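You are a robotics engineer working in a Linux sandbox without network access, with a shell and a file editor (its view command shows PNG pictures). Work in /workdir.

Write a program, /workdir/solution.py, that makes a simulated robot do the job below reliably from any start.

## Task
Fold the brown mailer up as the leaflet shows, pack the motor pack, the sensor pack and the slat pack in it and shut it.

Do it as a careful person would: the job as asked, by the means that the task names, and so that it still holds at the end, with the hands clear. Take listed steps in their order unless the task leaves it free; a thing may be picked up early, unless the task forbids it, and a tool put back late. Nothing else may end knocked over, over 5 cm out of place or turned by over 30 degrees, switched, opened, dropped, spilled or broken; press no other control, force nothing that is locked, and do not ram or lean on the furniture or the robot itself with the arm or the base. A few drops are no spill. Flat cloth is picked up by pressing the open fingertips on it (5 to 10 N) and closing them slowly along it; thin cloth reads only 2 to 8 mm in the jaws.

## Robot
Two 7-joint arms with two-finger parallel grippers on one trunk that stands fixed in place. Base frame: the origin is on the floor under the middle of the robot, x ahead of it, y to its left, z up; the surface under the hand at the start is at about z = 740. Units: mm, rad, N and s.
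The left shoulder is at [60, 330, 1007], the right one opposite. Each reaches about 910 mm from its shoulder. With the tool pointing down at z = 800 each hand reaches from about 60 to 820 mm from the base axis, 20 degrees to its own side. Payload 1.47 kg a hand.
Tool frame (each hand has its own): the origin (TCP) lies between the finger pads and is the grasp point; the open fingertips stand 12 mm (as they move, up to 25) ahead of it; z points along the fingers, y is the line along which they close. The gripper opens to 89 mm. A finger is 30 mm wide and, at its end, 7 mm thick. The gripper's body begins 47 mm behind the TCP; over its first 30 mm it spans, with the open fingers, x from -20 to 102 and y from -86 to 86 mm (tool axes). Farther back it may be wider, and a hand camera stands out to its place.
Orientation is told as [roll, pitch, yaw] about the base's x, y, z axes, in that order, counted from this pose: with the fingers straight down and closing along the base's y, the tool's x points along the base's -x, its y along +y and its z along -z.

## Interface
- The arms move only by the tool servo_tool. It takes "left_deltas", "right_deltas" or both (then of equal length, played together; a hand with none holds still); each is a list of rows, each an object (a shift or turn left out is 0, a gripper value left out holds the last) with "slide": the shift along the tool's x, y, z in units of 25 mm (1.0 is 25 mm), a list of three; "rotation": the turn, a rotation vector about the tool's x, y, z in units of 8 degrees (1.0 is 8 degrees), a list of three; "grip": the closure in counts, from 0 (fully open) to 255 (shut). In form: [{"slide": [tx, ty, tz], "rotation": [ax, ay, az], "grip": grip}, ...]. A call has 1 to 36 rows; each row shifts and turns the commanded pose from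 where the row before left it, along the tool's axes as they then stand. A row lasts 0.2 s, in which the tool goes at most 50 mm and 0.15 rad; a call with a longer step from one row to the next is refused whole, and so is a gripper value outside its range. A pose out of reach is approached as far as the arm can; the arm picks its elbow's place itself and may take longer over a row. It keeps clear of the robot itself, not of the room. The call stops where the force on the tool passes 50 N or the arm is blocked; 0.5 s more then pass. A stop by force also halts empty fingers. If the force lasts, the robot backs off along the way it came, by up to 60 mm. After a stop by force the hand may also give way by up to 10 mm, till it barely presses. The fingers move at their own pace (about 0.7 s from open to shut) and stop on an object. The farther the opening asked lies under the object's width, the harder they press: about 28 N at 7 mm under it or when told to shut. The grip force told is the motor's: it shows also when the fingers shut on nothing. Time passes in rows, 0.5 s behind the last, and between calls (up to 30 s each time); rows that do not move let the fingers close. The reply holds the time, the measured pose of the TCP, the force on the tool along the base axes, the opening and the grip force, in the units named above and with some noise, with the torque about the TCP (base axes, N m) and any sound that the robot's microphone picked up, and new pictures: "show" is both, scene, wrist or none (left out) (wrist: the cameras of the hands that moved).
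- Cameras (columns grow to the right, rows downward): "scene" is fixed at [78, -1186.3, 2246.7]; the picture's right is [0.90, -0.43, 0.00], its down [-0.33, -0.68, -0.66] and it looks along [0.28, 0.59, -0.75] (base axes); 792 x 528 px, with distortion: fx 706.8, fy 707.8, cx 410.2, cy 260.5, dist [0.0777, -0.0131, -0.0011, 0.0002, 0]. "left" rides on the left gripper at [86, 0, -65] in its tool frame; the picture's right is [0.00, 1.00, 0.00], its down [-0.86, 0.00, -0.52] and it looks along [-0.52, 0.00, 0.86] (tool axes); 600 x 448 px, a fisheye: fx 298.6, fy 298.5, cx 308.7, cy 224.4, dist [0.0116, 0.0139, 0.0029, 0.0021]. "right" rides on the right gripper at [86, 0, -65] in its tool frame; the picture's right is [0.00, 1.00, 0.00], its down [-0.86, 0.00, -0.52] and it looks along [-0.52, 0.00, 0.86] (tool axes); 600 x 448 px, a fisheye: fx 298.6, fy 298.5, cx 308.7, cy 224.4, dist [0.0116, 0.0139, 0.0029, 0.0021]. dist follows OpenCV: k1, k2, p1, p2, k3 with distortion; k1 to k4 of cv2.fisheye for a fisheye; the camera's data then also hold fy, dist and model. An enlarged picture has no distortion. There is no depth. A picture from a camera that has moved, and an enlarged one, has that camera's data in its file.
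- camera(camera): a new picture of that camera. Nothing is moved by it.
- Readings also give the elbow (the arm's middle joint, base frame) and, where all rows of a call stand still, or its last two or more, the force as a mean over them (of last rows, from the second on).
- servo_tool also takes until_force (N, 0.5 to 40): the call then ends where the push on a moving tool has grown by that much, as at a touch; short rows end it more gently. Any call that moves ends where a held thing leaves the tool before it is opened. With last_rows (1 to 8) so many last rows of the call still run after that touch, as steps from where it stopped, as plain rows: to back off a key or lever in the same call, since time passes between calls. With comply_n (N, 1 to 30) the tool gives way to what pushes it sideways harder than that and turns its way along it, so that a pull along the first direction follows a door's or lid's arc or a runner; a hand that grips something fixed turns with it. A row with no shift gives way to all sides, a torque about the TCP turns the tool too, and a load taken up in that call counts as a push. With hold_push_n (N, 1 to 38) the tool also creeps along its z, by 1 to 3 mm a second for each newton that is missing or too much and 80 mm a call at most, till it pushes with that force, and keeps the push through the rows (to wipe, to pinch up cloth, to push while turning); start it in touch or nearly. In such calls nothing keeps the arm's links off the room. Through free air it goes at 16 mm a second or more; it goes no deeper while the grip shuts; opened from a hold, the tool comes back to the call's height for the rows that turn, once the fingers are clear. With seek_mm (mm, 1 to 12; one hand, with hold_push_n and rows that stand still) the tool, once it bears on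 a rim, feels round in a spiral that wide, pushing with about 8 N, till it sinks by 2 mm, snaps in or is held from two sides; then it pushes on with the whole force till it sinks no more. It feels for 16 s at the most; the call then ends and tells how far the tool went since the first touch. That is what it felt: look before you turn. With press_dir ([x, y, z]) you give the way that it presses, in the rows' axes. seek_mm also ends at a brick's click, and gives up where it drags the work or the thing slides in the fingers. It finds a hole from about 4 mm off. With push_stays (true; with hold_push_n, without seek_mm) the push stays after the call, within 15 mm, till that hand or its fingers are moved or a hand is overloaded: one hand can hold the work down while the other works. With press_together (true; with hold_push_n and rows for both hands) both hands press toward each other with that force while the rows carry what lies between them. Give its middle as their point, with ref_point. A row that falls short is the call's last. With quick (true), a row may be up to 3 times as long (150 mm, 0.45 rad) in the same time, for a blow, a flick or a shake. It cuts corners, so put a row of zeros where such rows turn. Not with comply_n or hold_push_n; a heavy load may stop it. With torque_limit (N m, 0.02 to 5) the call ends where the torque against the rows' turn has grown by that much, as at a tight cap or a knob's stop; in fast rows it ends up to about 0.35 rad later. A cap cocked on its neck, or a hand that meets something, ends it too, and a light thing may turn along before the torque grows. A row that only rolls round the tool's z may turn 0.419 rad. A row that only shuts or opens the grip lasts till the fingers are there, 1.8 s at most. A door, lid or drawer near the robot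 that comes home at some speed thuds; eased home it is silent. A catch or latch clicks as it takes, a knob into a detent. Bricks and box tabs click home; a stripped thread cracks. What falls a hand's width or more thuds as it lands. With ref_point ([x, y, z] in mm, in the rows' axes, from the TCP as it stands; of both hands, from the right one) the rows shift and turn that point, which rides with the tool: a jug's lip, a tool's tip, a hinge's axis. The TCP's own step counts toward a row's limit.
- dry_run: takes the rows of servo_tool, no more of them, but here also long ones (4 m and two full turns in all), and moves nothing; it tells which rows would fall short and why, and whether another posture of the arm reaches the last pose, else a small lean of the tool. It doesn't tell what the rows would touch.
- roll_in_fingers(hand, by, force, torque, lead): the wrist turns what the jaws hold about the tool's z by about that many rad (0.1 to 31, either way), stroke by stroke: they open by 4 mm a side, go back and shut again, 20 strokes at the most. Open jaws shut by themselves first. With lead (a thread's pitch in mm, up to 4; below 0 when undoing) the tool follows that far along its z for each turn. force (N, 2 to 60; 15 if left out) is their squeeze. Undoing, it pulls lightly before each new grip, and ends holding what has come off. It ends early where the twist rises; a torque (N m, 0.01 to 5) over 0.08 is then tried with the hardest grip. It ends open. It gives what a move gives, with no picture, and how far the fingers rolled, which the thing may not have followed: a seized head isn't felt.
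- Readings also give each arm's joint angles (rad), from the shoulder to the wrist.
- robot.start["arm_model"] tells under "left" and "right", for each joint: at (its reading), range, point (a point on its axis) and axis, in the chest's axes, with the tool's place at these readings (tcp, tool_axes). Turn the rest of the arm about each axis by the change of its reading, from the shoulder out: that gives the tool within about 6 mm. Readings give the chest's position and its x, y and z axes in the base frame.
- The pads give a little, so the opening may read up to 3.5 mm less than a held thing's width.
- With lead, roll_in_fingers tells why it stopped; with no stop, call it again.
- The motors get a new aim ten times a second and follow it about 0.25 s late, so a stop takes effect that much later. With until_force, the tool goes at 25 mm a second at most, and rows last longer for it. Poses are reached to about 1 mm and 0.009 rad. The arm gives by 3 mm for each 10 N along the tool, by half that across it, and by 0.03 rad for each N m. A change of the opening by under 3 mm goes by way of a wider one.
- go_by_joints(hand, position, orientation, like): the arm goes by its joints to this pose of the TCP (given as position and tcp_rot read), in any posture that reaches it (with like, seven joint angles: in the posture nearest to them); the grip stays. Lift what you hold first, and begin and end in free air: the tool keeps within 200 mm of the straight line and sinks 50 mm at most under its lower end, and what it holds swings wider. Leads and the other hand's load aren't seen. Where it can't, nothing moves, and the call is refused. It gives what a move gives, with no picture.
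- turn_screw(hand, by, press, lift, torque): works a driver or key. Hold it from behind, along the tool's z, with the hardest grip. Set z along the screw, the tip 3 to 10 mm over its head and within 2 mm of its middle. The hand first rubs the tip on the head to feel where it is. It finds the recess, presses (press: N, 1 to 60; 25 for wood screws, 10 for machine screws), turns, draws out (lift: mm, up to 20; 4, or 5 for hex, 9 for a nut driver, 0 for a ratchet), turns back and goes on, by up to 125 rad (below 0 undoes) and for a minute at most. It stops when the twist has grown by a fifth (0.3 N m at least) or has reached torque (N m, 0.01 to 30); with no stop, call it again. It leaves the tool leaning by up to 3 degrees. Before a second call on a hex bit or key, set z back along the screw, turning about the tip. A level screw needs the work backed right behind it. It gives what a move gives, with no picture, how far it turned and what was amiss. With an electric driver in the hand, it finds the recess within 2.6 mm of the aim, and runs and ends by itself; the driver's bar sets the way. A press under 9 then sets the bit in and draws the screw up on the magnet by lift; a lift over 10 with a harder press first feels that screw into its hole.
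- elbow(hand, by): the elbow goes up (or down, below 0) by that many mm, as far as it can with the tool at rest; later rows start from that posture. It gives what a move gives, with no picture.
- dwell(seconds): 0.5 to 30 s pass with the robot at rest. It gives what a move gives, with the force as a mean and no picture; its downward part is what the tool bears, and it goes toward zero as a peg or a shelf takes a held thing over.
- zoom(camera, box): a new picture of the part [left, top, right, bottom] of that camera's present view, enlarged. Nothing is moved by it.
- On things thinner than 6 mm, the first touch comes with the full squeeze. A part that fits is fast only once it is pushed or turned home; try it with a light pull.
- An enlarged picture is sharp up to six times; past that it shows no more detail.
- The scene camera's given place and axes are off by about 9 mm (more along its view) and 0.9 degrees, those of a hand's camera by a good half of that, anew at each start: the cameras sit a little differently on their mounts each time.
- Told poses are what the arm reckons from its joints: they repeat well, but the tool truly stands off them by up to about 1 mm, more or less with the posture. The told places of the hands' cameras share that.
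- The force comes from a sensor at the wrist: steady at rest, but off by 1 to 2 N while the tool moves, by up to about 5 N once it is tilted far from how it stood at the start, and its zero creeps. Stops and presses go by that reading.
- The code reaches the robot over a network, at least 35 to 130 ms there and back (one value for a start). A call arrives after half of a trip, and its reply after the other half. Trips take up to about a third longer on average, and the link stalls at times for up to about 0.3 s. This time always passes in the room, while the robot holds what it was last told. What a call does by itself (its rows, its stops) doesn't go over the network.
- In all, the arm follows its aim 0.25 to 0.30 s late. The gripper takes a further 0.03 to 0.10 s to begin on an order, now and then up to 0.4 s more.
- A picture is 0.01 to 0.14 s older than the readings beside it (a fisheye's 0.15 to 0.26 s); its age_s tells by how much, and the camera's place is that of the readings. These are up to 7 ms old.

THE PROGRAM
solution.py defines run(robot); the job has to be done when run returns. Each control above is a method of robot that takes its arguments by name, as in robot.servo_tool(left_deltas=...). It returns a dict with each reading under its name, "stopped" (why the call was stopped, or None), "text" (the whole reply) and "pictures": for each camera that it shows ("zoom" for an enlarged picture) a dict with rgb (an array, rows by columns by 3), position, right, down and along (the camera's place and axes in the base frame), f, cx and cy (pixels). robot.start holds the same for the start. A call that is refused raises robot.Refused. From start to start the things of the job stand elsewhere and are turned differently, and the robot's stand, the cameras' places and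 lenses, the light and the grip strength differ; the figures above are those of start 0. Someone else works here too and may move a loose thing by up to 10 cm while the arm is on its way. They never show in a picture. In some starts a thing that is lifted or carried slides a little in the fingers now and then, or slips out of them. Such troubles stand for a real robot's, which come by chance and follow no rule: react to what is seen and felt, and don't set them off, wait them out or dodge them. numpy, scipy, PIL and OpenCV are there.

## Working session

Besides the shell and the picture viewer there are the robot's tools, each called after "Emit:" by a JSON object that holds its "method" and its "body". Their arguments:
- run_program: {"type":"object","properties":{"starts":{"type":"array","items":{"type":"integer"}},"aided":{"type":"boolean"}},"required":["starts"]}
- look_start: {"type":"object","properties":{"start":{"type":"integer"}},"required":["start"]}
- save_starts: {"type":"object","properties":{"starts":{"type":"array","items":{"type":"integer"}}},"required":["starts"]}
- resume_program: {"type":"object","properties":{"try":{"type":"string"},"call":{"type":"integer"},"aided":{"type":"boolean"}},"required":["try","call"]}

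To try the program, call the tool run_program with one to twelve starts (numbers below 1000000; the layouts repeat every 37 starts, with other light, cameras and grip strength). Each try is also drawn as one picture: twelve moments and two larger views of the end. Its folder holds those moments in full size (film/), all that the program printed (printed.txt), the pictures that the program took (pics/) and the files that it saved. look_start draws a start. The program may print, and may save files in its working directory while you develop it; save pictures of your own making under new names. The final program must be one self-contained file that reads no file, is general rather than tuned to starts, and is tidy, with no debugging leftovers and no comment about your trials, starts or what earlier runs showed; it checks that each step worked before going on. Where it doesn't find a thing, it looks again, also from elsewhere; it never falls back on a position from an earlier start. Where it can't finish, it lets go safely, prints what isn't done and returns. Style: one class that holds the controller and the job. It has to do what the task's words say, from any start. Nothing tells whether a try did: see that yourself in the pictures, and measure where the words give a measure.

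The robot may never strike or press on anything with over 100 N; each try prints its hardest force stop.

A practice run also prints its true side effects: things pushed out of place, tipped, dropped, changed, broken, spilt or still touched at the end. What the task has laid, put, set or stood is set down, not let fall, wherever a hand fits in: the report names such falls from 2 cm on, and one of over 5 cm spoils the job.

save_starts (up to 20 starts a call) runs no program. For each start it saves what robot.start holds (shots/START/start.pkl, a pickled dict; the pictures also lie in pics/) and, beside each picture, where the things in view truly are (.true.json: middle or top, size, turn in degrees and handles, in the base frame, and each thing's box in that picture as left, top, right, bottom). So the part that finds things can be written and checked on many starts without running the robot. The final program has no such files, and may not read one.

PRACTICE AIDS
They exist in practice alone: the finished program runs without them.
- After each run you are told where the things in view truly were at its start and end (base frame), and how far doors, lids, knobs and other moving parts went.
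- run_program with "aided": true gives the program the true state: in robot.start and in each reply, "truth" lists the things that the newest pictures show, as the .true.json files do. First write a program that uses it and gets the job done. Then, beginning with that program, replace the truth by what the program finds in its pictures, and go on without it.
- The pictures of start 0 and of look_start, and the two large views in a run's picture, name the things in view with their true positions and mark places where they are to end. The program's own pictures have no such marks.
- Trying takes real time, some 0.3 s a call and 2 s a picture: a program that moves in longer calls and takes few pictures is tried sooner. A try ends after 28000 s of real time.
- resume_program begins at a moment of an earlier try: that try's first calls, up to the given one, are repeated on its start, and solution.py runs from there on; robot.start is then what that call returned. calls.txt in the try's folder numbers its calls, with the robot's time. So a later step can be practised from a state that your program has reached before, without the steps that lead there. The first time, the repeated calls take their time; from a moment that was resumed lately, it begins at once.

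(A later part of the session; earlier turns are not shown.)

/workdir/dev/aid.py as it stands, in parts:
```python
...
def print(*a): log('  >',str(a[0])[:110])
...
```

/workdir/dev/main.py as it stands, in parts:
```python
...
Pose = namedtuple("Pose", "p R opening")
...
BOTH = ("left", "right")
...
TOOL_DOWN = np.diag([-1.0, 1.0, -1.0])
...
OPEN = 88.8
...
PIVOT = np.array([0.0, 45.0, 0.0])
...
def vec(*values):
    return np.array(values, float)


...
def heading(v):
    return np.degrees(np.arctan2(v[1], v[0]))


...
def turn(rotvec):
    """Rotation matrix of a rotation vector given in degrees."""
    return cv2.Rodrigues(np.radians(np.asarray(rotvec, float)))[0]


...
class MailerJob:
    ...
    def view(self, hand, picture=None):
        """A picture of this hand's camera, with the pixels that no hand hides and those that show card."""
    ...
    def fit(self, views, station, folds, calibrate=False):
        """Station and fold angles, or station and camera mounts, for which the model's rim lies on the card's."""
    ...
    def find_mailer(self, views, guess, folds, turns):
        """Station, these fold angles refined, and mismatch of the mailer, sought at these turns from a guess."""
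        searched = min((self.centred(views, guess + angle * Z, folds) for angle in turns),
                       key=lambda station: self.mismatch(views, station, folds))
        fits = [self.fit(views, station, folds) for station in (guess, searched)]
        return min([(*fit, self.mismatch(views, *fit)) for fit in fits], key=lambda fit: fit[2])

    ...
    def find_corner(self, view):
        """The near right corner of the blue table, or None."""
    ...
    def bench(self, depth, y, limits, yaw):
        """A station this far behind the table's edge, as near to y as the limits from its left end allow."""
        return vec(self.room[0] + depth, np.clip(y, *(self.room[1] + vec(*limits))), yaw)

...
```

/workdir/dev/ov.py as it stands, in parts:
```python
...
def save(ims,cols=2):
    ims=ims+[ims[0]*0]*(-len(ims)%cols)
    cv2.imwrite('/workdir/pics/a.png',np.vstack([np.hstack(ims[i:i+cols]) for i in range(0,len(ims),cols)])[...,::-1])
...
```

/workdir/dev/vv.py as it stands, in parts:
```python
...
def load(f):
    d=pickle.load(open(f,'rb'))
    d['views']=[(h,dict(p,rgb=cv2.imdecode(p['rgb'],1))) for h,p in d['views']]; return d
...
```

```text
truly, at the end (base frame, mm): brown mailer lid middle [443.0, -9.0, 800.0], turned to 91.3 degrees (shut 90.0, open 0.0); brown mailer back wall middle [390.0, -10.0, 772.0], turned to 91.3 degrees (shut 90.0, open 0.0); brown mailer left wall top middle [444.0, -95.0, 803.0], turned to 87.2 degrees (shut 90.0, open 0.0); brown mailer right wall top middle [442.0, 76.0, 802.0], turned to 91.5 degrees (shut 90.0, open 0.0); brown mailer right lid wing middle [442.0, 66.0, 778.0], turned to 93.6 degrees (shut 90.0, open 0.0); brown mailer left inner wall middle [444.0, -91.0, 773.0], turned to 92.1 degrees (shut 90.0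, open 0.0); brown mailer right inner wall middle [442.0, 72.0, 772.0], turned to 87.9 degrees (shut 90.0, open 0.0); brown mailer left outer wall middle [444.0, -98.0, 772.0], turned to 89.5 degrees (shut 90.0, open 0.0); brown mailer right outer wall middle [442.0, 79.0, 772.0], turned to 89.5 degrees (shut 90.0, open 0.0); brown mailer tuck flap middle [495.0, -9.0, 771.0], turned to 88.2 degrees (shut 90.0, open 0.0); brown mailer left front ear middle [476.0, -94.0, 772.0], turned to 89.4 degrees (shut 90.0, open 0.0); brown mailer front wall middle [499.0, -9.0, 772.0], turned to 85.6 degrees (shut 90.0, open 0.0); brown mailer right front ear middle [475.0, 76.0, 772.0], turned to 89.5 degrees (shut 90.0, open 0.0); motor clamp middle [500.0, 405.0, 758.0], turned -90.0 degrees; folded pink t-shirt middle [660.0, 93.0, 771.0], turned -81.0 degrees; end sensor middle [570.0, 406.0, 754.0], turned -90.0 degrees
truly, parts that move: brown mailer right outer wall turns from 90 (shut) to 0 (open) degrees: -0 at the start, -0 to 90.4 on the way, 89.5 at the end; brown mailer right back ear turns from 90 (shut) to 0 (open) degrees: 0 at the start, -1.2 to 149.9 on the way, 89.5 at the end; brown mailer right wall top turns from 90 (shut) to 0 (open) degrees: 0 at the start, 0 to 99.4 on the way, 91.5 at the end; brown mailer right inner wall turns from 90 (shut) to 0 (open) degrees: 0 at the start, 0 to 109 on the way, 87.9 at the end; brown mailer right front ear turns from 90 (shut) to 0 (open) degrees: -0 at the start, -5.6 to 160.7 on the way, 89.5 at the end; brown mailer back wall turns from 90 (shut) to 0 (open) degrees: -0 at the start, -0 to 139.7 on the way, 91.3 at the end; brown mailer front wall turns from 90 (shut) to 0 (open) degrees: 0 at the start, 0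 to 137.3 on the way, 85.6 at the end; brown mailer right lid wing turns from 90 (shut) to 0 (open) degrees: 0 at the start, 0 to 159 on the way, 93.6 at the end
The mailer is folded, packed and shut.

start 1006: the program ran to its end; ended at 937 s after 416 calls; force stops 0; side effects: none; picture: runs/075_start1006/film.png
truly, at the start (base frame, mm): brown mailer middle [587.0, -270.0, 741.0], turned -127.0 degrees; motor pack middle [463.0, -58.0, 753.0], turned 173.0 degrees; brown mailer inside top [590.0, -272.0, 743.0], turned -127.0 degrees; sensor pack middle [489.0, 185.0, 750.0], turned -152.0 degrees; slat pack middle [494.0, 98.0, 750.0], turned -165.0 degrees; brown mailer right front ear middle [455.0, -307.0, 741.0], turned to -0.0 degrees (shut 90.0, open 0.0); brown mailer front wall middle [520.0, -219.0, 741.0], turned to 0.0 degrees (shut 90.0, open 0.0); brown mailer right outer wall middle [516.0, -365.0, 741.0], turned to -0.0 degrees (shut 90.0, open 0.0); brown mailer right wall top middle [496.0, -392.0, 741.0], turned to 0.0 degrees (shut 90.0, open 0.0); brown mailer right inner wall middle [476.0, -419.0, 741.0], turned to 0.0 degrees (shut 90.0, open 0.0); brown mailer left front ear middle [586.0, -133.0, 741.0], turned to -0.0 degrees (shut 90.0, open 0.0); brown mailer right back ear middle [589.0, -407.0, 741.0], turned to 0.0 degrees (shut 90.0, open 0.0); brown mailer back wall middle [655.0, -321.0, 741.0], turned to -0.0 degrees (shut 90.0, open 0.0); brown mailer left outer wall middle [658.0, -175.0, 741.0], turned to -0.0 degrees (shut 90.0, open 0.0); folded pink t-shirt middle [700.0, 97.0, 771.0], turned -89.0 degrees; brown mailer left wall top middle [679.0, -147.0, 741.0], turned to 0.0 degrees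 (shut 90.0, open 0.0)
truly, at the end (base frame, mm): brown mailer middle [507.0, -10.0, 741.0], turned 91.0 degrees; brown mailer lid middle [507.0, -10.0, 800.0], turned to 91.3 degrees (shut 90.0, open 0.0); brown mailer back wall middle [454.0, -11.0, 772.0], turned to 91.3 degrees (shut 90.0, open 0.0); brown mailer left wall top middle [509.0, -95.0, 803.0], turned to 89.3 degrees (shut 90.0, open 0.0); brown mailer right wall top middle [506.0, 75.0, 802.0], turned to 91.9 degrees (shut 90.0, open 0.0); brown mailer right lid wing middle [505.0, 65.0, 778.0], turned to 93.8 degrees (shut 90.0, open 0.0); brown mailer left inner wall middle [509.0, -91.0, 773.0], turned to 90.1 degrees (shut 90.0, open 0.0); brown mailer right inner wall middle [506.0, 71.0, 772.0], turned to 87.5 degrees (shut 90.0, open 0.0); brown mailer left outer wall middle [509.0, -99.0, 772.0], turned to 89.5 degrees (shut 90.0, open 0.0); brown mailer right outer wall middle [505.0, 78.0, 772.0], turned to 89.5 degrees (shut 90.0, open 0.0); brown mailer tuck flap middle [559.0, -9.0, 771.0], turned to 88.2 degrees (shut 90.0, open 0.0); brown mailer front wall middle [563.0, -9.0, 772.0], turned to 87.1 degrees (shut 90.0, open 0.0); brown mailer left front ear middle [541.0, -94.0, 772.0], turned to 89.5 degrees (shut 90.0, open 0.0); folded pink t-shirt middle [700.0, 97.0, 771.0], turned -89.0 degrees; motor clamp middle [550.0, 405.0, 758.0], turned -90.0 degrees; folded pink t-shirt middle [708.0, 102.0, 750.0], turned -91.0 degrees
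truly, parts that move: brown mailer right front ear turns from 90 (shut) to 0 (open) degrees: -0 at the start, -6.8 to 160.5 on the way, 89.5 at the end; brown mailer front wall turns from 90 (shut) to 0 (open) degrees: 0 at the start, 0 to 137.9 on the way, 87.1 at the end; brown mailer right outer wall turns from 90 (shut) to 0 (open) degrees: -0 at the start, -0 to 90.4 on the way, 89.5 at the end; brown mailer right wall top turns from 90 (shut) to 0 (open) degrees: 0 at the start, 0 to 99.6 on the way, 91.9 at the end; brown mailer right inner wall turns from 90 (shut) to 0 (open) degrees: 0 at the start, 0 to 109.1 on the way, 87.5 at the end; brown mailer left front ear turns from 90 (shut) to 0 (open) degrees: -0 at the start, -6.8 to 157.3 on the way, 89.5 at the end; brown mailer right back ear turns from 90 (shut) to 0 (open) degrees: 0 at the start, -1.2 to 147 on the way, 89.5 at the end; brown mailer back wall turns from 90 (shut) to 0 (open) degrees: -0 at the start, -0 to 140.4 on the way, 91.3 at the end
The mailer is folded, packed and shut.

start 1007: the program ran to its end; ended at 961 s after 426 calls; force stops 0; side effects: none; picture: runs/075_start1007/film.png
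truly, at the start (base frame, mm): brown mailer middle [477.0, -238.0, 741.0], turned -52.0 degrees; motor pack middle [462.0, 42.0, 753.0], turned 157.0 degrees; brown mailer inside top [481.0, -236.0, 743.0], turned -52.0 degrees; sensor pack middle [449.0, 142.0, 750.0], turned 134.0 degrees; slat pack middle [400.0, 228.0, 750.0], turned 100.0 degrees; brown mailer right outer wall middle [551.0, -332.0, 741.0], turned to -0.0 degrees (shut 90.0, open 0.0); brown mailer front wall middle [411.0, -291.0, 741.0], turned to 0.0 degrees (shut 90.0, open 0.0); brown mailer right front ear middle [480.0, -375.0, 741.0], turned to -0.0 degrees (shut 90.0, open 0.0); brown mailer back wall middle [544.0, -186.0, 741.0], turned to -0.0 degrees (shut 90.0, open 0.0); brown mailer right wall top middle [572.0, -358.0, 741.0], turned to 0.0 degrees (shut 90.0, open 0.0); brown mailer right back ear middle [610.0, -272.0, 741.0], turned to 0.0 degrees (shut 90.0, open 0.0); brown mailer right inner wall middle [593.0, -385.0, 741.0], turned to 0.0 degrees (shut 90.0, open 0.0); brown mailer left outer wall middle [404.0, -145.0, 741.0], turned to -0.0 degrees (shut 90.0, open 0.0); brown mailer left front ear middle [345.0, -205.0, 741.0], turned to -0.0 degrees (shut 90.0, open 0.0); brown mailer left back ear middle [475.0, -102.0, 741.0], turned to 0.0 degrees (shut 90.0, open 0.0); brown mailer lid middle [609.0, -135.0, 741.0], turned to -0.0 degrees (shut 90.0, open 0.0)
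truly, at the end (base frame, mm): brown mailer middle [450.0, 39.0, 741.0], turned 90.0 degrees; brown mailer lid middle [450.0, 39.0, 800.0], turned to 91.3 degrees (shut 90.0, open 0.0); brown mailer back wall middle [397.0, 39.0, 772.0], turned to 91.3 degrees (shut 90.0, open 0.0); brown mailer right wall top middle [450.0, 124.0, 802.0], turned to 91.8 degrees (shut 90.0, open 0.0); brown mailer left wall top middle [450.0, -47.0, 803.0], turned to 88.9 degrees (shut 90.0, open 0.0); brown mailer right lid wing middle [449.0, 114.0, 778.0], turned to 93.9 degrees (shut 90.0, open 0.0); brown mailer right inner wall middle [450.0, 120.0, 772.0], turned to 87.5 degrees (shut 90.0, open 0.0); brown mailer left inner wall middle [450.0, -43.0, 773.0], turned to 90.5 degrees (shut 90.0, open 0.0); brown mailer right outer wall middle [450.0, 127.0, 772.0], turned to 89.5 degrees (shut 90.0, open 0.0); brown mailer left outer wall middle [450.0, -50.0, 772.0], turned to 89.5 degrees (shut 90.0, open 0.0); brown mailer tuck flap middle [501.0, 38.0, 771.0], turned to 88.3 degrees (shut 90.0, open 0.0); brown mailer front wall middle [505.0, 38.0, 772.0], turned to 87.2 degrees (shut 90.0, open 0.0); folded pink t-shirt middle [650.0, 147.0, 771.0], turned -89.0 degrees; motor clamp middle [500.0, 455.0, 758.0], turned -90.0 degrees; folded pink t-shirt middle [658.0, 152.0, 750.0], turned -91.0 degrees; end sensor middle [570.0, 456.0, 754.0], turned -90.0 degrees
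truly, parts that move: brown mailer right outer wall turns from 90 (shut) to 0 (open) degrees: -0 at the start, -0 to 90.4 on the way, 89.5 at the end; brown mailer front wall turns from 90 (shut) to 0 (open) degrees: 0 at the start, 0 to 137.8 on the way, 87.2 at the end; brown mailer right front ear turns from 90 (shut) to 0 (open) degrees: -0 at the start, -6.8 to 159.4 on the way, 89.5 at the end; brown mailer back wall turns from 90 (shut) to 0 (open) degrees: -0 at the start, -0 to 140 on the way, 91.3 at the end; brown mailer right wall top turns from 90 (shut) to 0 (open) degrees: 0 at the start, 0 to 99.6 on the way, 91.8 at the end; brown mailer right back ear turns from 90 (shut) to 0 (open) degrees: 0 at the start, -1.1 to 150.5 on the way, 89.5 at the end; brown mailer right inner wall turns from 90 (shut) to 0 (open) degrees: 0 at the start, 0 to 104.8 on the way, 87.5 at the end; brown mailer left outer wall turns from 90 (shut) to 0 (open) degrees: -0 at the start, -0.1 to 90.4 on the way, 89.5 at the end
The mailer is folded, packed and shut.

start 1008: the program ran to its end; ended at 1025 s after 459 calls; force stops 0; side effects: none; picture: runs/075_start1008/film.png
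truly, at the start (base frame, mm): brown mailer middle [588.0, -286.0, 741.0], turned 39.0 degrees; motor pack middle [423.0, -5.0, 753.0], turned 72.0 degrees; brown mailer inside top [586.0, -283.0, 743.0], turned 39.0 degrees; sensor pack middle [446.0, 230.0, 750.0], turned 171.0 degrees; slat pack middle [451.0, 156.0, 750.0], turned -92.0 degrees; brown mailer left lid wing middle [406.0, -217.0, 741.0], turned to 0.0 degrees (shut 90.0, open 0.0); brown mailer lid middle [483.0, -155.0, 741.0], turned to -0.0 degrees (shut 90.0, open 0.0); brown mailer left back ear middle [452.0, -289.0, 741.0], turned to 0.0 degrees (shut 90.0, open 0.0); brown mailer tuck flap middle [434.0, -94.0, 741.0], turned to -0.0 degrees (shut 90.0, open 0.0); brown mailer back wall middle [535.0, -220.0, 741.0], turned to -0.0 degrees (shut 90.0, open 0.0); folded pink t-shirt middle [650.0, 147.0, 771.0], turned -89.0 degrees; brown mailer left outer wall middle [496.0, -361.0, 741.0], turned to -0.0 degrees (shut 90.0, open 0.0); brown mailer left wall top middle [469.0, -382.0, 741.0], turned to 0.0 degrees (shut 90.0, open 0.0); folded pink t-shirt middle [658.0, 152.0, 750.0], turned -91.0 degrees; brown mailer right lid wing middle [561.0, -93.0, 741.0], turned to 0.0 degrees (shut 90.0, open 0.0); brown mailer left inner wall middle [443.0, -403.0, 741.0], turned to 0.0 degrees (shut 90.0, open 0.0)
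truly, at the end (base frame, mm): brown mailer middle [450.0, 38.0, 741.0], turned 91.0 degrees; brown mailer lid middle [449.0, 38.0, 800.0], turned to 91.3 degrees (shut 90.0, open 0.0); brown mailer back wall middle [396.0, 37.0, 772.0], turned to 91.3 degrees (shut 90.0, open 0.0); brown mailer left wall top middle [451.0, -47.0, 802.0], turned to 90.5 degrees (shut 90.0, open 0.0); brown mailer right wall top middle [448.0, 123.0, 802.0], turned to 91.4 degrees (shut 90.0, open 0.0); brown mailer right lid wing middle [447.0, 114.0, 778.0], turned to 94.1 degrees (shut 90.0, open 0.0); brown mailer left inner wall middle [451.0, -43.0, 772.0], turned to 88.8 degrees (shut 90.0, open 0.0); brown mailer right inner wall middle [448.0, 120.0, 772.0], turned to 88.0 degrees (shut 90.0, open 0.0); brown mailer left outer wall middle [451.0, -50.0, 772.0], turned to 89.5 degrees (shut 90.0, open 0.0); brown mailer right outer wall middle [448.0, 127.0, 772.0], turned to 89.5 degrees (shut 90.0, open 0.0); brown mailer tuck flap middle [501.0, 39.0, 771.0], turned to 88.2 degrees (shut 90.0, open 0.0); brown mailer front wall middle [505.0, 39.0, 772.0], turned to 86.8 degrees (shut 90.0, open 0.0); brown mailer left front ear middle [483.0, -46.0, 772.0], turned to 89.4 degrees (shut 90.0, open 0.0); folded pink t-shirt middle [650.0, 147.0, 771.0], turned -89.0 degrees; motor clamp middle [500.0, 455.0, 758.0], turned -90.0 degrees; folded pink t-shirt middle [658.0, 152.0, 750.0], turned -91.0 degrees
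truly, parts that move: brown mailer left lid wing turns from 90 (shut) to 0 (open) degrees: 0 at the start, 0 to 161.1 on the way, 94.8 at the end; brown mailer lid turns from 90 (shut) to 0 (open) degrees: -0 at the start, -3 to 91.3 on the way, 91.3 at the end; brown mailer left back ear turns from 90 (shut) to 0 (open) degrees: 0 at the start, -8.3 to 157.2 on the way, 89.5 at the end; brown mailer tuck flap turns from 90 (shut) to 0 (open) degrees: -0 at the start, -0 to 102.6 on the way, 88.2 at the end; brown mailer back wall turns from 90 (shut) to 0 (open) degrees: -0 at the start, -0 to 140.2 on the way, 91.3 at the end; brown mailer left outer wall turns from 90 (shut) to 0 (open) degrees: -0 at the start, -0.1 to 90.4 on the way, 89.5 at the end; brown mailer left wall top turns from 90 (shut) to 0 (open) degrees: 0 at the start, 0 to 98.7 on the way, 90.5 at the end; brown mailer right lid wing turns from 90 (shut) to 0 (open) degrees: 0 at the start, 0 to 160.3 on the way, 94.1 at the end
Drawing back: the sensor pack slipped out of the jaws.
Drawing back: the jaws did not close on the slat pack.
The mailer is folded, packed and shut.

start 1009: the program ran to its end; ended at 938 s after 428 calls; force stops 0; side effects: none; picture: runs/075_start1009/film.png
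truly, at the start (base frame, mm): brown mailer middle [597.0, -196.0, 741.0], turned -104.0 degrees; motor pack middle [412.0, 16.0, 753.0], turned -76.0 degrees; brown mailer inside top [601.0, -197.0, 743.0], turned -104.0 degrees; sensor pack middle [456.0, 141.0, 750.0], turned -74.0 degrees; slat pack middle [416.0, 219.0, 750.0], turned -34.0 degrees; folded pink t-shirt middle [650.0, 147.0, 771.0], turned -89.0 degrees; brown mailer right front ear middle [490.0, -281.0, 741.0], turned to -0.0 degrees (shut 90.0, open 0.0); brown mailer front wall middle [515.0, -175.0, 741.0], turned to 0.0 degrees (shut 90.0, open 0.0); folded pink t-shirt middle [658.0, 152.0, 750.0], turned -91.0 degrees; brown mailer right outer wall middle [568.0, -311.0, 741.0], turned to -0.0 degrees (shut 90.0, open 0.0); motor clamp middle [500.0, 455.0, 758.0], turned -90.0 degrees; brown mailer right wall top middle [559.0, -344.0, 741.0], turned to 0.0 degrees (shut 90.0, open 0.0); brown mailer left front ear middle [543.0, -70.0, 741.0], turned to -0.0 degrees (shut 90.0, open 0.0); brown mailer right inner wall middle [551.0, -376.0, 741.0], turned to 0.0 degrees (shut 90.0, open 0.0); end sensor middle [570.0, 456.0, 754.0], turned -90.0 degrees; brown mailer left inner wall middle [642.0, -15.0, 741.0], turned to 0.0 degrees (shut 90.0, open 0.0)
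truly, at the end (base frame, mm): brown mailer lid middle [443.0, 39.0, 800.0], turned to 91.3 degrees (shut 90.0, open 0.0); brown mailer back wall middle [390.0, 36.0, 772.0], turned to 91.3 degrees (shut 90.0, open 0.0); brown mailer left wall top middle [447.0, -47.0, 802.0], turned to 91.0 degrees (shut 90.0, open 0.0); brown mailer right wall top middle [440.0, 124.0, 802.0], turned to 91.7 degrees (shut 90.0, open 0.0); brown mailer right lid wing middle [440.0, 113.0, 778.0], turned to 95.7 degrees (shut 90.0, open 0.0); brown mailer left inner wall middle [447.0, -43.0, 772.0], turned to 88.3 degrees (shut 90.0, open 0.0); brown mailer right inner wall middle [440.0, 120.0, 772.0], turned to 87.7 degrees (shut 90.0, open 0.0); brown mailer left outer wall middle [447.0, -50.0, 772.0], turned to 89.5 degrees (shut 90.0, open 0.0); brown mailer right outer wall middle [440.0, 127.0, 772.0], turned to 89.5 degrees (shut 90.0, open 0.0); brown mailer tuck flap middle [495.0, 41.0, 771.0], turned to 88.2 degrees (shut 90.0, open 0.0); brown mailer left front ear middle [480.0, -45.0, 773.0], turned to 89.4 degrees (shut 90.0, open 0.0); brown mailer front wall middle [500.0, 41.0, 772.0], turned to 85.1 degrees (shut 90.0, open 0.0); brown mailer right front ear middle [473.0, 125.0, 773.0], turned to 89.5 degrees (shut 90.0, open 0.0); motor clamp middle [500.0, 455.0, 758.0], turned -90.0 degrees; folded pink t-shirt middle [650.0, 147.0, 771.0], turned -89.0 degrees; folded pink t-shirt middle [658.0, 152.0, 750.0], turned -91.0 degrees
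truly, parts that move: brown mailer right front ear turns from 90 (shut) to 0 (open) degrees: -0 at the start, -3.2 to 157.7 on the way, 89.5 at the end; brown mailer front wall turns from 90 (shut) to 0 (open) degrees: 0 at the start, 0 to 136.1 on the way, 85.1 at the end; brown mailer right outer wall turns from 90 (shut) to 0 (open) degrees: -0 at the start, -0 to 90.4 on the way, 89.5 at the end; brown mailer right wall top turns from 90 (shut) to 0 (open) degrees: 0 at the start, 0 to 99.5 on the way, 91.7 at the end; brown mailer left front ear turns from 90 (shut) to 0 (open) degrees: -0 at the start, -3.2 to 154.1 on the way, 89.4 at the end; brown mailer right inner wall turns from 90 (shut) to 0 (open) degrees: 0 at the start, 0 to 103.2 on the way, 87.7 at the end; brown mailer left inner wall turns from 90 (shut) to 0 (open) degrees: 0 at the start, 0 to 110.7 on the way, 88.3 at the end; brown mailer left wall top turns from 90 (shut) to 0 (open) degrees: 0 at the start, 0 to 99.4 on the way, 91 at the end
Drawing back: the jaws did not close on the slat pack.
The mailer is folded, packed and shut.

start 1010: the program ran to its end; ended at 919 s after 418 calls; force stops 0; side effects: none; picture: runs/075_start1010/film.png
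truly, at the start (base frame, mm): brown mailer middle [454.0, -310.0, 741.0], turned -89.0 degrees; motor pack middle [446.0, 11.0, 753.0], turned 76.0 degrees; brown mailer inside top [458.0, -309.0, 743.0], turned -89.0 degrees; sensor pack middle [437.0, 92.0, 750.0], turned -101.0 degrees; slat pack middle [414.0, 184.0, 750.0], turned 5.0 degrees; folded pink t-shirt middle [650.0, 97.0, 771.0], turned -89.0 degrees; brown mailer right outer wall middle [457.0, -429.0, 741.0], turned to -0.0 degrees (shut 90.0, open 0.0); brown mailer right wall top middle [458.0, -462.0, 741.0], turned to 0.0 degrees (shut 90.0, open 0.0); brown mailer right back ear middle [540.0, -416.0, 741.0], turned to 0.0 degrees (shut 90.0, open 0.0); brown mailer right front ear middle [374.0, -420.0, 741.0], turned to -0.0 degrees (shut 90.0, open 0.0); brown mailer right inner wall middle [459.0, -496.0, 741.0], turned to 0.0 degrees (shut 90.0, open 0.0); folded pink t-shirt middle [658.0, 102.0, 750.0], turned -91.0 degrees; brown mailer back wall middle [539.0, -308.0, 741.0], turned to -0.0 degrees (shut 90.0, open 0.0); brown mailer front wall middle [370.0, -312.0, 741.0], turned to -0.0 degrees (shut 90.0, open 0.0); brown mailer left inner wall middle [450.0, -123.0, 741.0], turned to 0.0 degrees (shut 90.0, open 0.0); brown mailer right lid wing middle [625.0, -405.0, 741.0], turned to 0.0 degrees (shut 90.0, open 0.0)
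truly, at the end (base frame, mm): brown mailer lid middle [448.0, -3.0, 800.0], turned to 91.3 degrees (shut 90.0, open 0.0); brown mailer back wall middle [395.0, -2.0, 772.0], turned to 91.3 degrees (shut 90.0, open 0.0); brown mailer right wall top middle [450.0, 82.0, 802.0], turned to 91.1 degrees (shut 90.0, open 0.0); brown mailer left wall top middle [446.0, -88.0, 802.0], turned to 90.6 degrees (shut 90.0, open 0.0); brown mailer right lid wing middle [449.0, 72.0, 778.0], turned to 94.6 degrees (shut 90.0, open 0.0); brown mailer right inner wall middle [450.0, 79.0, 772.0], turned to 88.2 degrees (shut 90.0, open 0.0); brown mailer left inner wall middle [446.0, -84.0, 772.0], turned to 88.7 degrees (shut 90.0, open 0.0); brown mailer right outer wall middle [450.0, 86.0, 772.0], turned to 89.5 degrees (shut 90.0, open 0.0); brown mailer left outer wall middle [446.0, -91.0, 772.0], turned to 89.5 degrees (shut 90.0, open 0.0); brown mailer tuck flap middle [499.0, -4.0, 771.0], turned to 88.3 degrees (shut 90.0, open 0.0); brown mailer front wall middle [503.0, -4.0, 772.0], turned to 88.0 degrees (shut 90.0, open 0.0); motor clamp middle [500.0, 405.0, 758.0], turned -90.0 degrees; folded pink t-shirt middle [650.0, 97.0, 771.0], turned -89.0 degrees; end sensor middle [570.0, 406.0, 754.0], turned -90.0 degrees; folded pink t-shirt middle [658.0, 102.0, 750.0], turned -91.0 degrees; black thumb nut middle [640.0, 415.0, 747.0], turned 90.0 degrees
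truly, parts that move: brown mailer right outer wall turns from 90 (shut) to 0 (open) degrees: -0 at the start, -0 to 90.4 on the way, 89.5 at the end; brown mailer right wall top turns from 90 (shut) to 0 (open) degrees: 0 at the start, 0 to 99.4 on the way, 91.1 at the end; brown mailer right back ear turns from 90 (shut) to 0 (open) degrees: 0 at the start, -1.2 to 150.9 on the way, 89.5 at the end; brown mailer right front ear turns from 90 (shut) to 0 (open) degrees: -0 at the start, -3.5 to 159 on the way, 89.5 at the end; brown mailer right inner wall turns from 90 (shut) to 0 (open) degrees: 0 at the start, 0 to 105.1 on the way, 88.2 at the end; brown mailer back wall turns from 90 (shut) to 0 (open) degrees: -0 at the start, -0 to 140.4 on the way, 91.3 at the end; brown mailer front wall turns from 90 (shut) to 0 (open) degrees: -0 at the start, -0 to 136.1 on the way, 88 at the end; brown mailer left inner wall turns from 90 (shut) to 0 (open) degrees: 0 at the start, 0 to 109 on the way, 88.7 at the end
The mailer is folded, packed and shut.

start 1011: the program ran to its end; ended at 926 s after 406 calls; force stops 0; side effects: none; picture: runs/075_start1011/film.png
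truly, at the start (base frame, mm): brown mailer middle [590.0, -333.0, 741.0], turned -105.0 degrees; motor pack middle [455.0, 160.0, 753.0], turned -135.0 degrees; brown mailer inside top [594.0, -334.0, 743.0], turned -105.0 degrees; sensor pack middle [412.0, 78.0, 750.0], turned 90.0 degrees; slat pack middle [428.0, -192.0, 750.0], turned 130.0 degrees; brown mailer right front ear middle [482.0, -416.0, 741.0], turned to -0.0 degrees (shut 90.0, open 0.0); brown mailer right outer wall middle [559.0, -448.0, 741.0], turned to -0.0 degrees (shut 90.0, open 0.0); brown mailer right wall top middle [550.0, -480.0, 741.0], turned to 0.0 degrees (shut 90.0, open 0.0); brown mailer front wall middle [509.0, -311.0, 741.0], turned to 0.0 degrees (shut 90.0, open 0.0); brown mailer right inner wall middle [542.0, -512.0, 741.0], turned to 0.0 degrees (shut 90.0, open 0.0); brown mailer right back ear middle [642.0, -459.0, 741.0], turned to 0.0 degrees (shut 90.0, open 0.0); brown mailer left front ear middle [538.0, -206.0, 741.0], turned to -0.0 degrees (shut 90.0, open 0.0); brown mailer back wall middle [672.0, -355.0, 741.0], turned to -0.0 degrees (shut 90.0, open 0.0); brown mailer left outer wall middle [621.0, -218.0, 741.0], turned to -0.0 degrees (shut 90.0, open 0.0); pink t-shirt middle [513.0, -713.0, 760.0], its own corners (two of the hem, then the upper outer ends) [[606.0, -785.0, 796.0], [611.0, -730.0, 749.0], [599.0, -631.0, 781.0], [440.0, -835.0, 780.0]], the middle of its top edge [395.0, -598.0, 773.0], 32% lying open; brown mailer right lid wing middle [726.0, -472.0, 741.0], turned to 0.0 degrees (shut 90.0, open 0.0)
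truly, at the end (base frame, mm): brown mailer lid middle [448.0, -54.0, 800.0], turned to 91.3 degrees (shut 90.0, open 0.0); brown mailer back wall middle [395.0, -55.0, 772.0], turned to 91.3 degrees (shut 90.0, open 0.0); brown mailer left wall top middle [450.0, -139.0, 803.0], turned to 88.2 degrees (shut 90.0, open 0.0); brown mailer right wall top middle [447.0, 31.0, 802.0], turned to 91.6 degrees (shut 90.0, open 0.0); brown mailer left lid wing middle [449.0, -129.0, 778.0], turned to 96.2 degrees (shut 90.0, open 0.0); brown mailer right lid wing middle [446.0, 21.0, 778.0], turned to 95.4 degrees (shut 90.0, open 0.0); brown mailer left inner wall middle [450.0, -135.0, 773.0], turned to 91.1 degrees (shut 90.0, open 0.0); brown mailer right inner wall middle [447.0, 27.0, 772.0], turned to 87.7 degrees (shut 90.0, open 0.0); brown mailer left outer wall middle [450.0, -142.0, 772.0], turned to 89.5 degrees (shut 90.0, open 0.0); brown mailer right outer wall middle [447.0, 35.0, 772.0], turned to 89.5 degrees (shut 90.0, open 0.0); brown mailer tuck flap middle [500.0, -53.0, 771.0], turned to 88.3 degrees (shut 90.0, open 0.0); brown mailer front wall middle [504.0, -53.0, 772.0], turned to 87.5 degrees (shut 90.0, open 0.0); motor clamp middle [500.0, 355.0, 758.0], turned -90.0 degrees; folded pink t-shirt middle [658.0, 61.0, 771.0], turned -94.0 degrees; end sensor middle [570.0, 356.0, 754.0], turned -90.0 degrees; folded pink t-shirt middle [666.0, 60.0, 750.0], turned -97.0 degrees
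truly, parts that move: brown mailer right front ear turns from 90 (shut) to 0 (open) degrees: -0 at the start, -5.2 to 158.1 on the way, 89.5 at the end; brown mailer right outer wall turns from 90 (shut) to 0 (open) degrees: -0 at the start, -0 to 90.4 on the way, 89.5 at the end; brown mailer right wall top turns from 90 (shut) to 0 (open) degrees: 0 at the start, 0 to 99.5 on the way, 91.6 at the end; brown mailer front wall turns from 90 (shut) to 0 (open) degrees: 0 at the start, 0 to 137.3 on the way, 87.5 at the end; brown mailer right inner wall turns from 90 (shut) to 0 (open) degrees: 0 at the start, 0 to 109.1 on the way, 87.7 at the end; brown mailer right back ear turns from 90 (shut) to 0 (open) degrees: 0 at the start, -1.1 to 151.2 on the way, 89.5 at the end; brown mailer left front ear turns from 90 (shut) to 0 (open) degrees: -0 at the start, -5.2 to 153.6 on the way, 89.5 at the end; brown mailer back wall turns from 90 (shut) to 0 (open) degrees: -0 at the start, -0 to 140.8 on the way, 91.3 at the end
The mailer is folded, packed and shut.
```

```bash
cd /workdir; cat > dev/inside.py <<'E'
"""inside.py RUN -> pics/a.png: the last view into the box of each try"""
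import sys,glob,json,os,numpy as np
from PIL import Image,ImageDraw
T=[]
for d in sorted(glob.glob(f'/workdir/runs/{sys.argv[1]}_*')):
    c=[]
    for f in sorted(glob.glob(d+'/pics/*_left.json'),key=lambda f:int(os.path.basename(f).split('_')[0])):
        j=json.load(open(f))
        if abs(j['position'][2]-(740+180+12.5+65))<9 and abs(j['along'][2]+.86)<.03 and j['along'][0]<-.45: c.append(f)
    im=Image.open(c[-1][:-4]+'png').crop((190,30,430,200)).resize((336,238),Image.LANCZOS) if c else Image.new('RGB',(336,238))
    im=im.point(lambda v:255*(v/255)**.7); ImageDraw.Draw(im).text((3,3),d[-4:]+' n=%d'%len(c),fill='yellow'); T.append(im)
M=Image.new('RGB',(336*4,238*((len(T)+3)//4)))
for i,t in enumerate(T): M.paste(t,(336*(i%4),238*(i//4)))
M.save('/workdir/pics/a.png')
E
python3 dev/inside.py 075; grep -n -i "stop" runs/075_start1003/calls.txt | head; head -c 600 runs/075_start1003/printed.txt; ls runs/075_start1000/pics | wc -l; ls runs/075_start1000/film
```

```text
The mailer is folded, packed and shut.
224
00_0s.png
01_39s.png
02_86s.png
03_124s.png
04_182s.png
05_294s.png
06_448s.png
07_685s.png
08_810s.png
09_946s.png
10_1165s.png
11_1335s.png
```

View /workdir/pics/a.png

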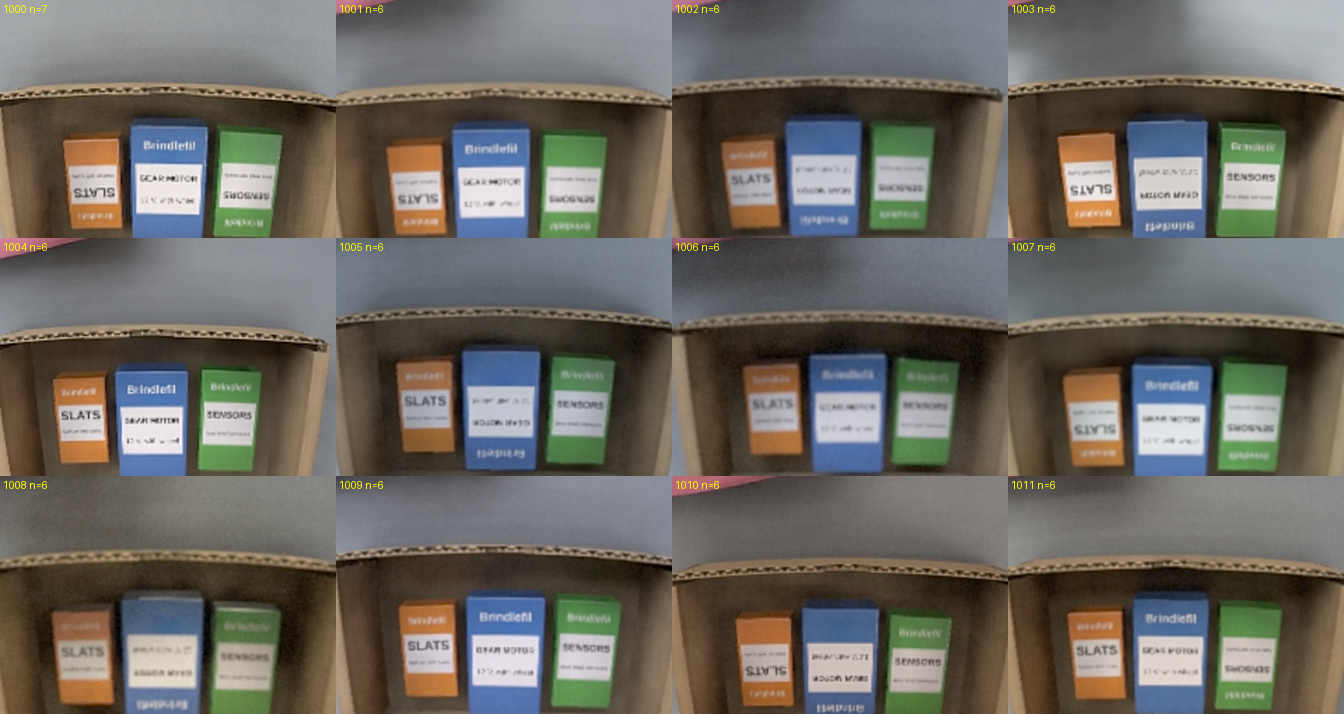

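```bash
cd /workdir; cat dev/end.sh; sh dev/end.sh 075 2>&1 | tail -3
```

```text
cd /workdir; d=$(ls -d runs/*${1} | tail -1); python3 -c "
from PIL import Image
i=Image.open('$d/film.png'); i.crop((0,600,1280,1000)).save('pics/a.png')"
    fp = builtins.open(filename, "rb")
FileNotFoundError: [Errno 2] No such file or directory: '/film.png'
```

```bash
cd /workdir; python3 - <<'E'
import glob
from PIL import Image,ImageDraw
D=sorted(glob.glob('runs/075_*'))
M=Image.new('RGB',(336*4,238*3))
for i,d in enumerate(D):
    im=Image.open(sorted(glob.glob(d+'/film/*'))[-1]); 
    if i==0: print(im.size)
    w,h=im.size
    im=im.crop((int(w*.25),int(h*.2),int(w*.62),int(h*.6))).resize((336,238),Image.LANCZOS); ImageDraw.Draw(im).text((3,3),d[-4:],fill='yellow'); M.paste(im,(336*(i%4),238*(i//4)))
M.save('pics/b.png')
E
awk '{print $2,$4}' runs/075_start1000/calls.txt | awk '{d=$1-p; p=$1; if($2=="dwell" && d>3) printf "%s:%d ",NR,d; if($2=="camera") printf "c%d ",NR}'
```

```text
(640, 400)
c5 c6 c9 c10 c13 c14 c17 c20 c23 c33 c36 c46 c49 c58 c61 c62 c71 c72 c79 c80 c87 c88 c95 c96 c103 c104 c111 c112 c119 c120 c127 c128 c135 c136 c143 c144 c159 c160 166:24 c171 c172 179:24 c185 c186 c196 199:4 203:4 c207 c220 c229 c230 c239 c252 255:4 259:4 c263 271:8 c275 c284 c285 c294 c307 314:8 c318 c327 c328 c337 c350 c365 c371 c380 388:8 c392 c408 c414 c422 c425 c426 c429 c433 c436 c447 c448 c451 c460 c461 c464 c468 c471 c482 c483 c486 c495 c496 c499 c503 c506 c515 c516 c519 c523 c534 c537 c538 c541 c553 c554 c557 c569 575:6 c584 c585 591:6 c600 c601 c611 c620 626:15 c630 634:22 c638 c641 
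```

View /workdir/pics/b.png

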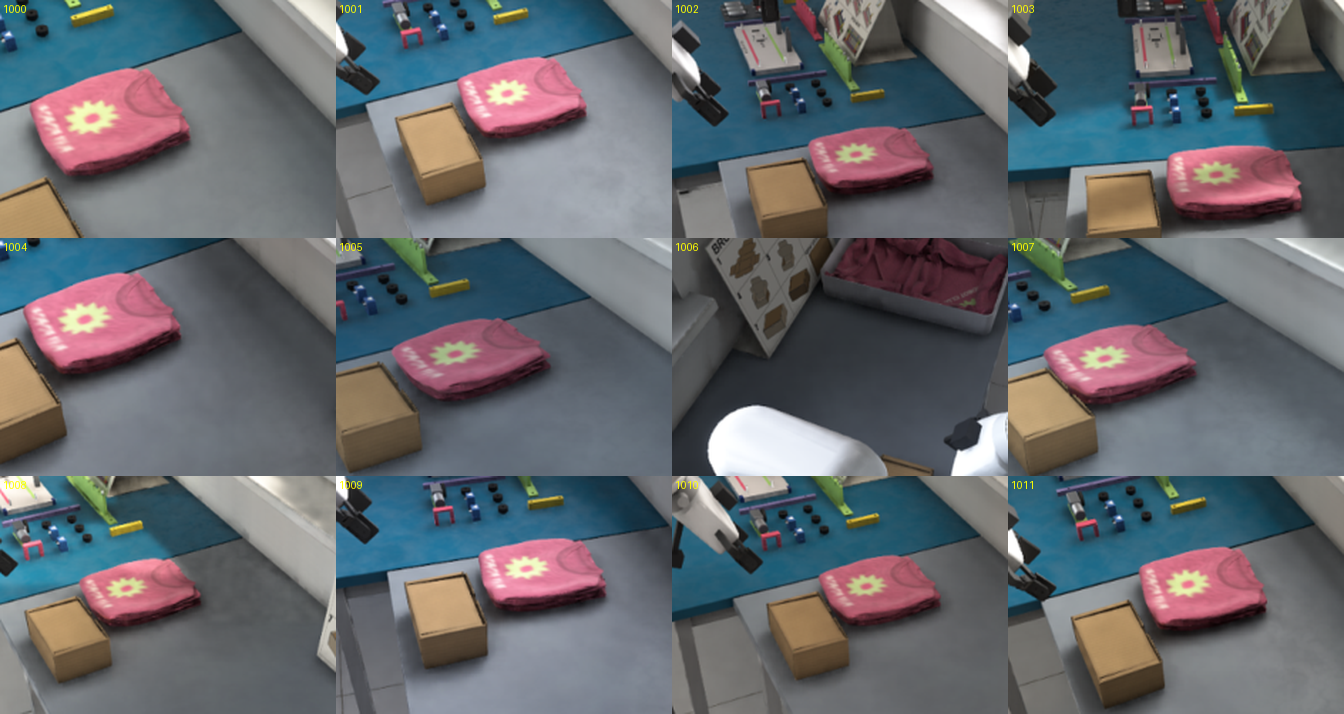

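```bash
cd /workdir; cat > dev/pj.py <<'E'
"""views of a tidy run rebuilt from its pics: j,L=load(run); V=views(j,[indices])"""
import glob,json,os,pickle,sys,numpy as np
from PIL import Image
sys.path.insert(0,'/workdir/dev')
from main import *
np.set_printoptions(precision=1,suppress=True,linewidth=200)
class R: start=pickle.load(open('/workdir/shots/0/start.pkl','rb'))
def load(run):
    L=sorted(glob.glob(f'/workdir/runs/{run}/pics/*t.json'),key=lambda f:int(os.path.basename(f).split('_')[0]))
    return MailerJob(R),L
def pic(f):
    d=json.load(open(f)); d={k:np.array(v) if isinstance(v,list) else v for k,v in d.items()}; d['rgb']=np.array(Image.open(f[:-4]+'png').convert('RGB')); d.setdefault('f',d.get('fx')); return d
def views(j,F):
    P={h:Pose(vec(0,0,2000),TOOL_DOWN,OPEN) for h in BOTH}; D=[]
    for f in F:
        h='left' if 'left' in f else 'right'; d=pic(f); Rm=np.array([d['right'],d['down'],d['along']]).T@np.array([[0,1,0],[-.857,0,-.515],[-.515,0,.857]])
        P[h]=Pose(d['position']-Rm@vec(86,0,-65),Rm,OPEN); D.append((h,d))
    j.measured=lambda h:P[h]
    return [j.view(h,d) for h,d in D]
def calib(j,L):
    V=sum([views(j,L[i:i+2]) for i in(2,4,6)],[])
    j.station=j.find_mailer(V,j.station,{},range(0,360,15))[0]; j.station=j.fit(V,j.station,{},calibrate=True)[0]
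    j.room=j.find_corner(*views(j,L[8:9]))+(160,0)
E
cd dev; python3 - <<'E'
from pj import *
j,L=load('075_start1000'); calib(j,L); print(j.station,j.room,j.mount)
print([os.path.basename(f)[:5] for f in L[:70]])
goal=j.bench(124,-125,(-520,-402),-90); goal[2]+=heading(goal[:2]-(-100,-125)); print(goal)
for i in range(16,38,2):
    s,_,m=j.find_mailer(views(j,L[i:i+2]),j.station,{},range(-30,31,15)); j.station=s; print(i,s,s+turn(Z*s[2])@PIVOT,round(m,3))
E
```

```text
[561.6 -72.  300.5] [356. 382.] {'left': array([-3.1, -1.2,  1.4, -0.1,  0.5, -0.4]), 'right': array([-2.6, -0.2,  7.3, -0.6, -0. ,  0.3])}
['000_l', '000_r', '008_l', '009_r', '013_l', '014_r', '018_l', '019_r', '022_l', '026_l', '030_l', '043_l', '047_l', '060_l', '064_l', '075_l', '079_l', '080_r', '092_l', '093_r', '102_l', '103_r', '111_l', '112_r', '121_l', '122_r', '130_l', '131_r', '139_l', '140_r', '149_l', '150_r', '158_l', '159_r', '167_l', '168_r', '176_l', '177_r', '194_l', '195_r', '207_l', '208_r', '223_l', '224_r', '235_l', '248_l', '262_r', '272_l', '273_r', '282_l', '296_r', '308_r', '321_r', '331_l', '332_r', '341_l', '355_r', '367_r', '376_l', '377_r', '386_l', '400_r', '416_r', '422_r', '431_l', '444_l', '461_l', '467_l', '475_l', '478_l']
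[ 480. -125.  -90.]
16 [561.4 -71.7 300.4] [600.2 -48.9 300.4] 0.021
18 [ 449.8 -123.9  274.2] [ 494.7 -120.6  274.2] 0.024
20 [ 445.7 -125.7  272.8] [ 490.6 -123.5  272.8] 0.023
22 [ 443.7 -127.   272.4] [ 488.7 -125.2  272.4] 0.023
24 [ 443.4 -126.9  272.1] [ 488.4 -125.3  272.1] 0.024
26 [ 443.5 -126.8  272.1] [ 488.4 -125.1  272.1] 0.023
28 [ 443.4 -127.   272.1] [ 488.4 -125.3  272.1] 0.023
30 [ 443.2 -126.8  272.1] [ 488.2 -125.1  272.1] 0.023
32 [ 443.2 -126.7  272. ] [ 488.1 -125.1  272. ] 0.023
34 [ 443.3 -126.2  271.9] [ 488.3 -124.7  271.9] 0.023
36 [ 443.  -126.7  272. ] [ 488.  -125.1  272. ] 0.023
```

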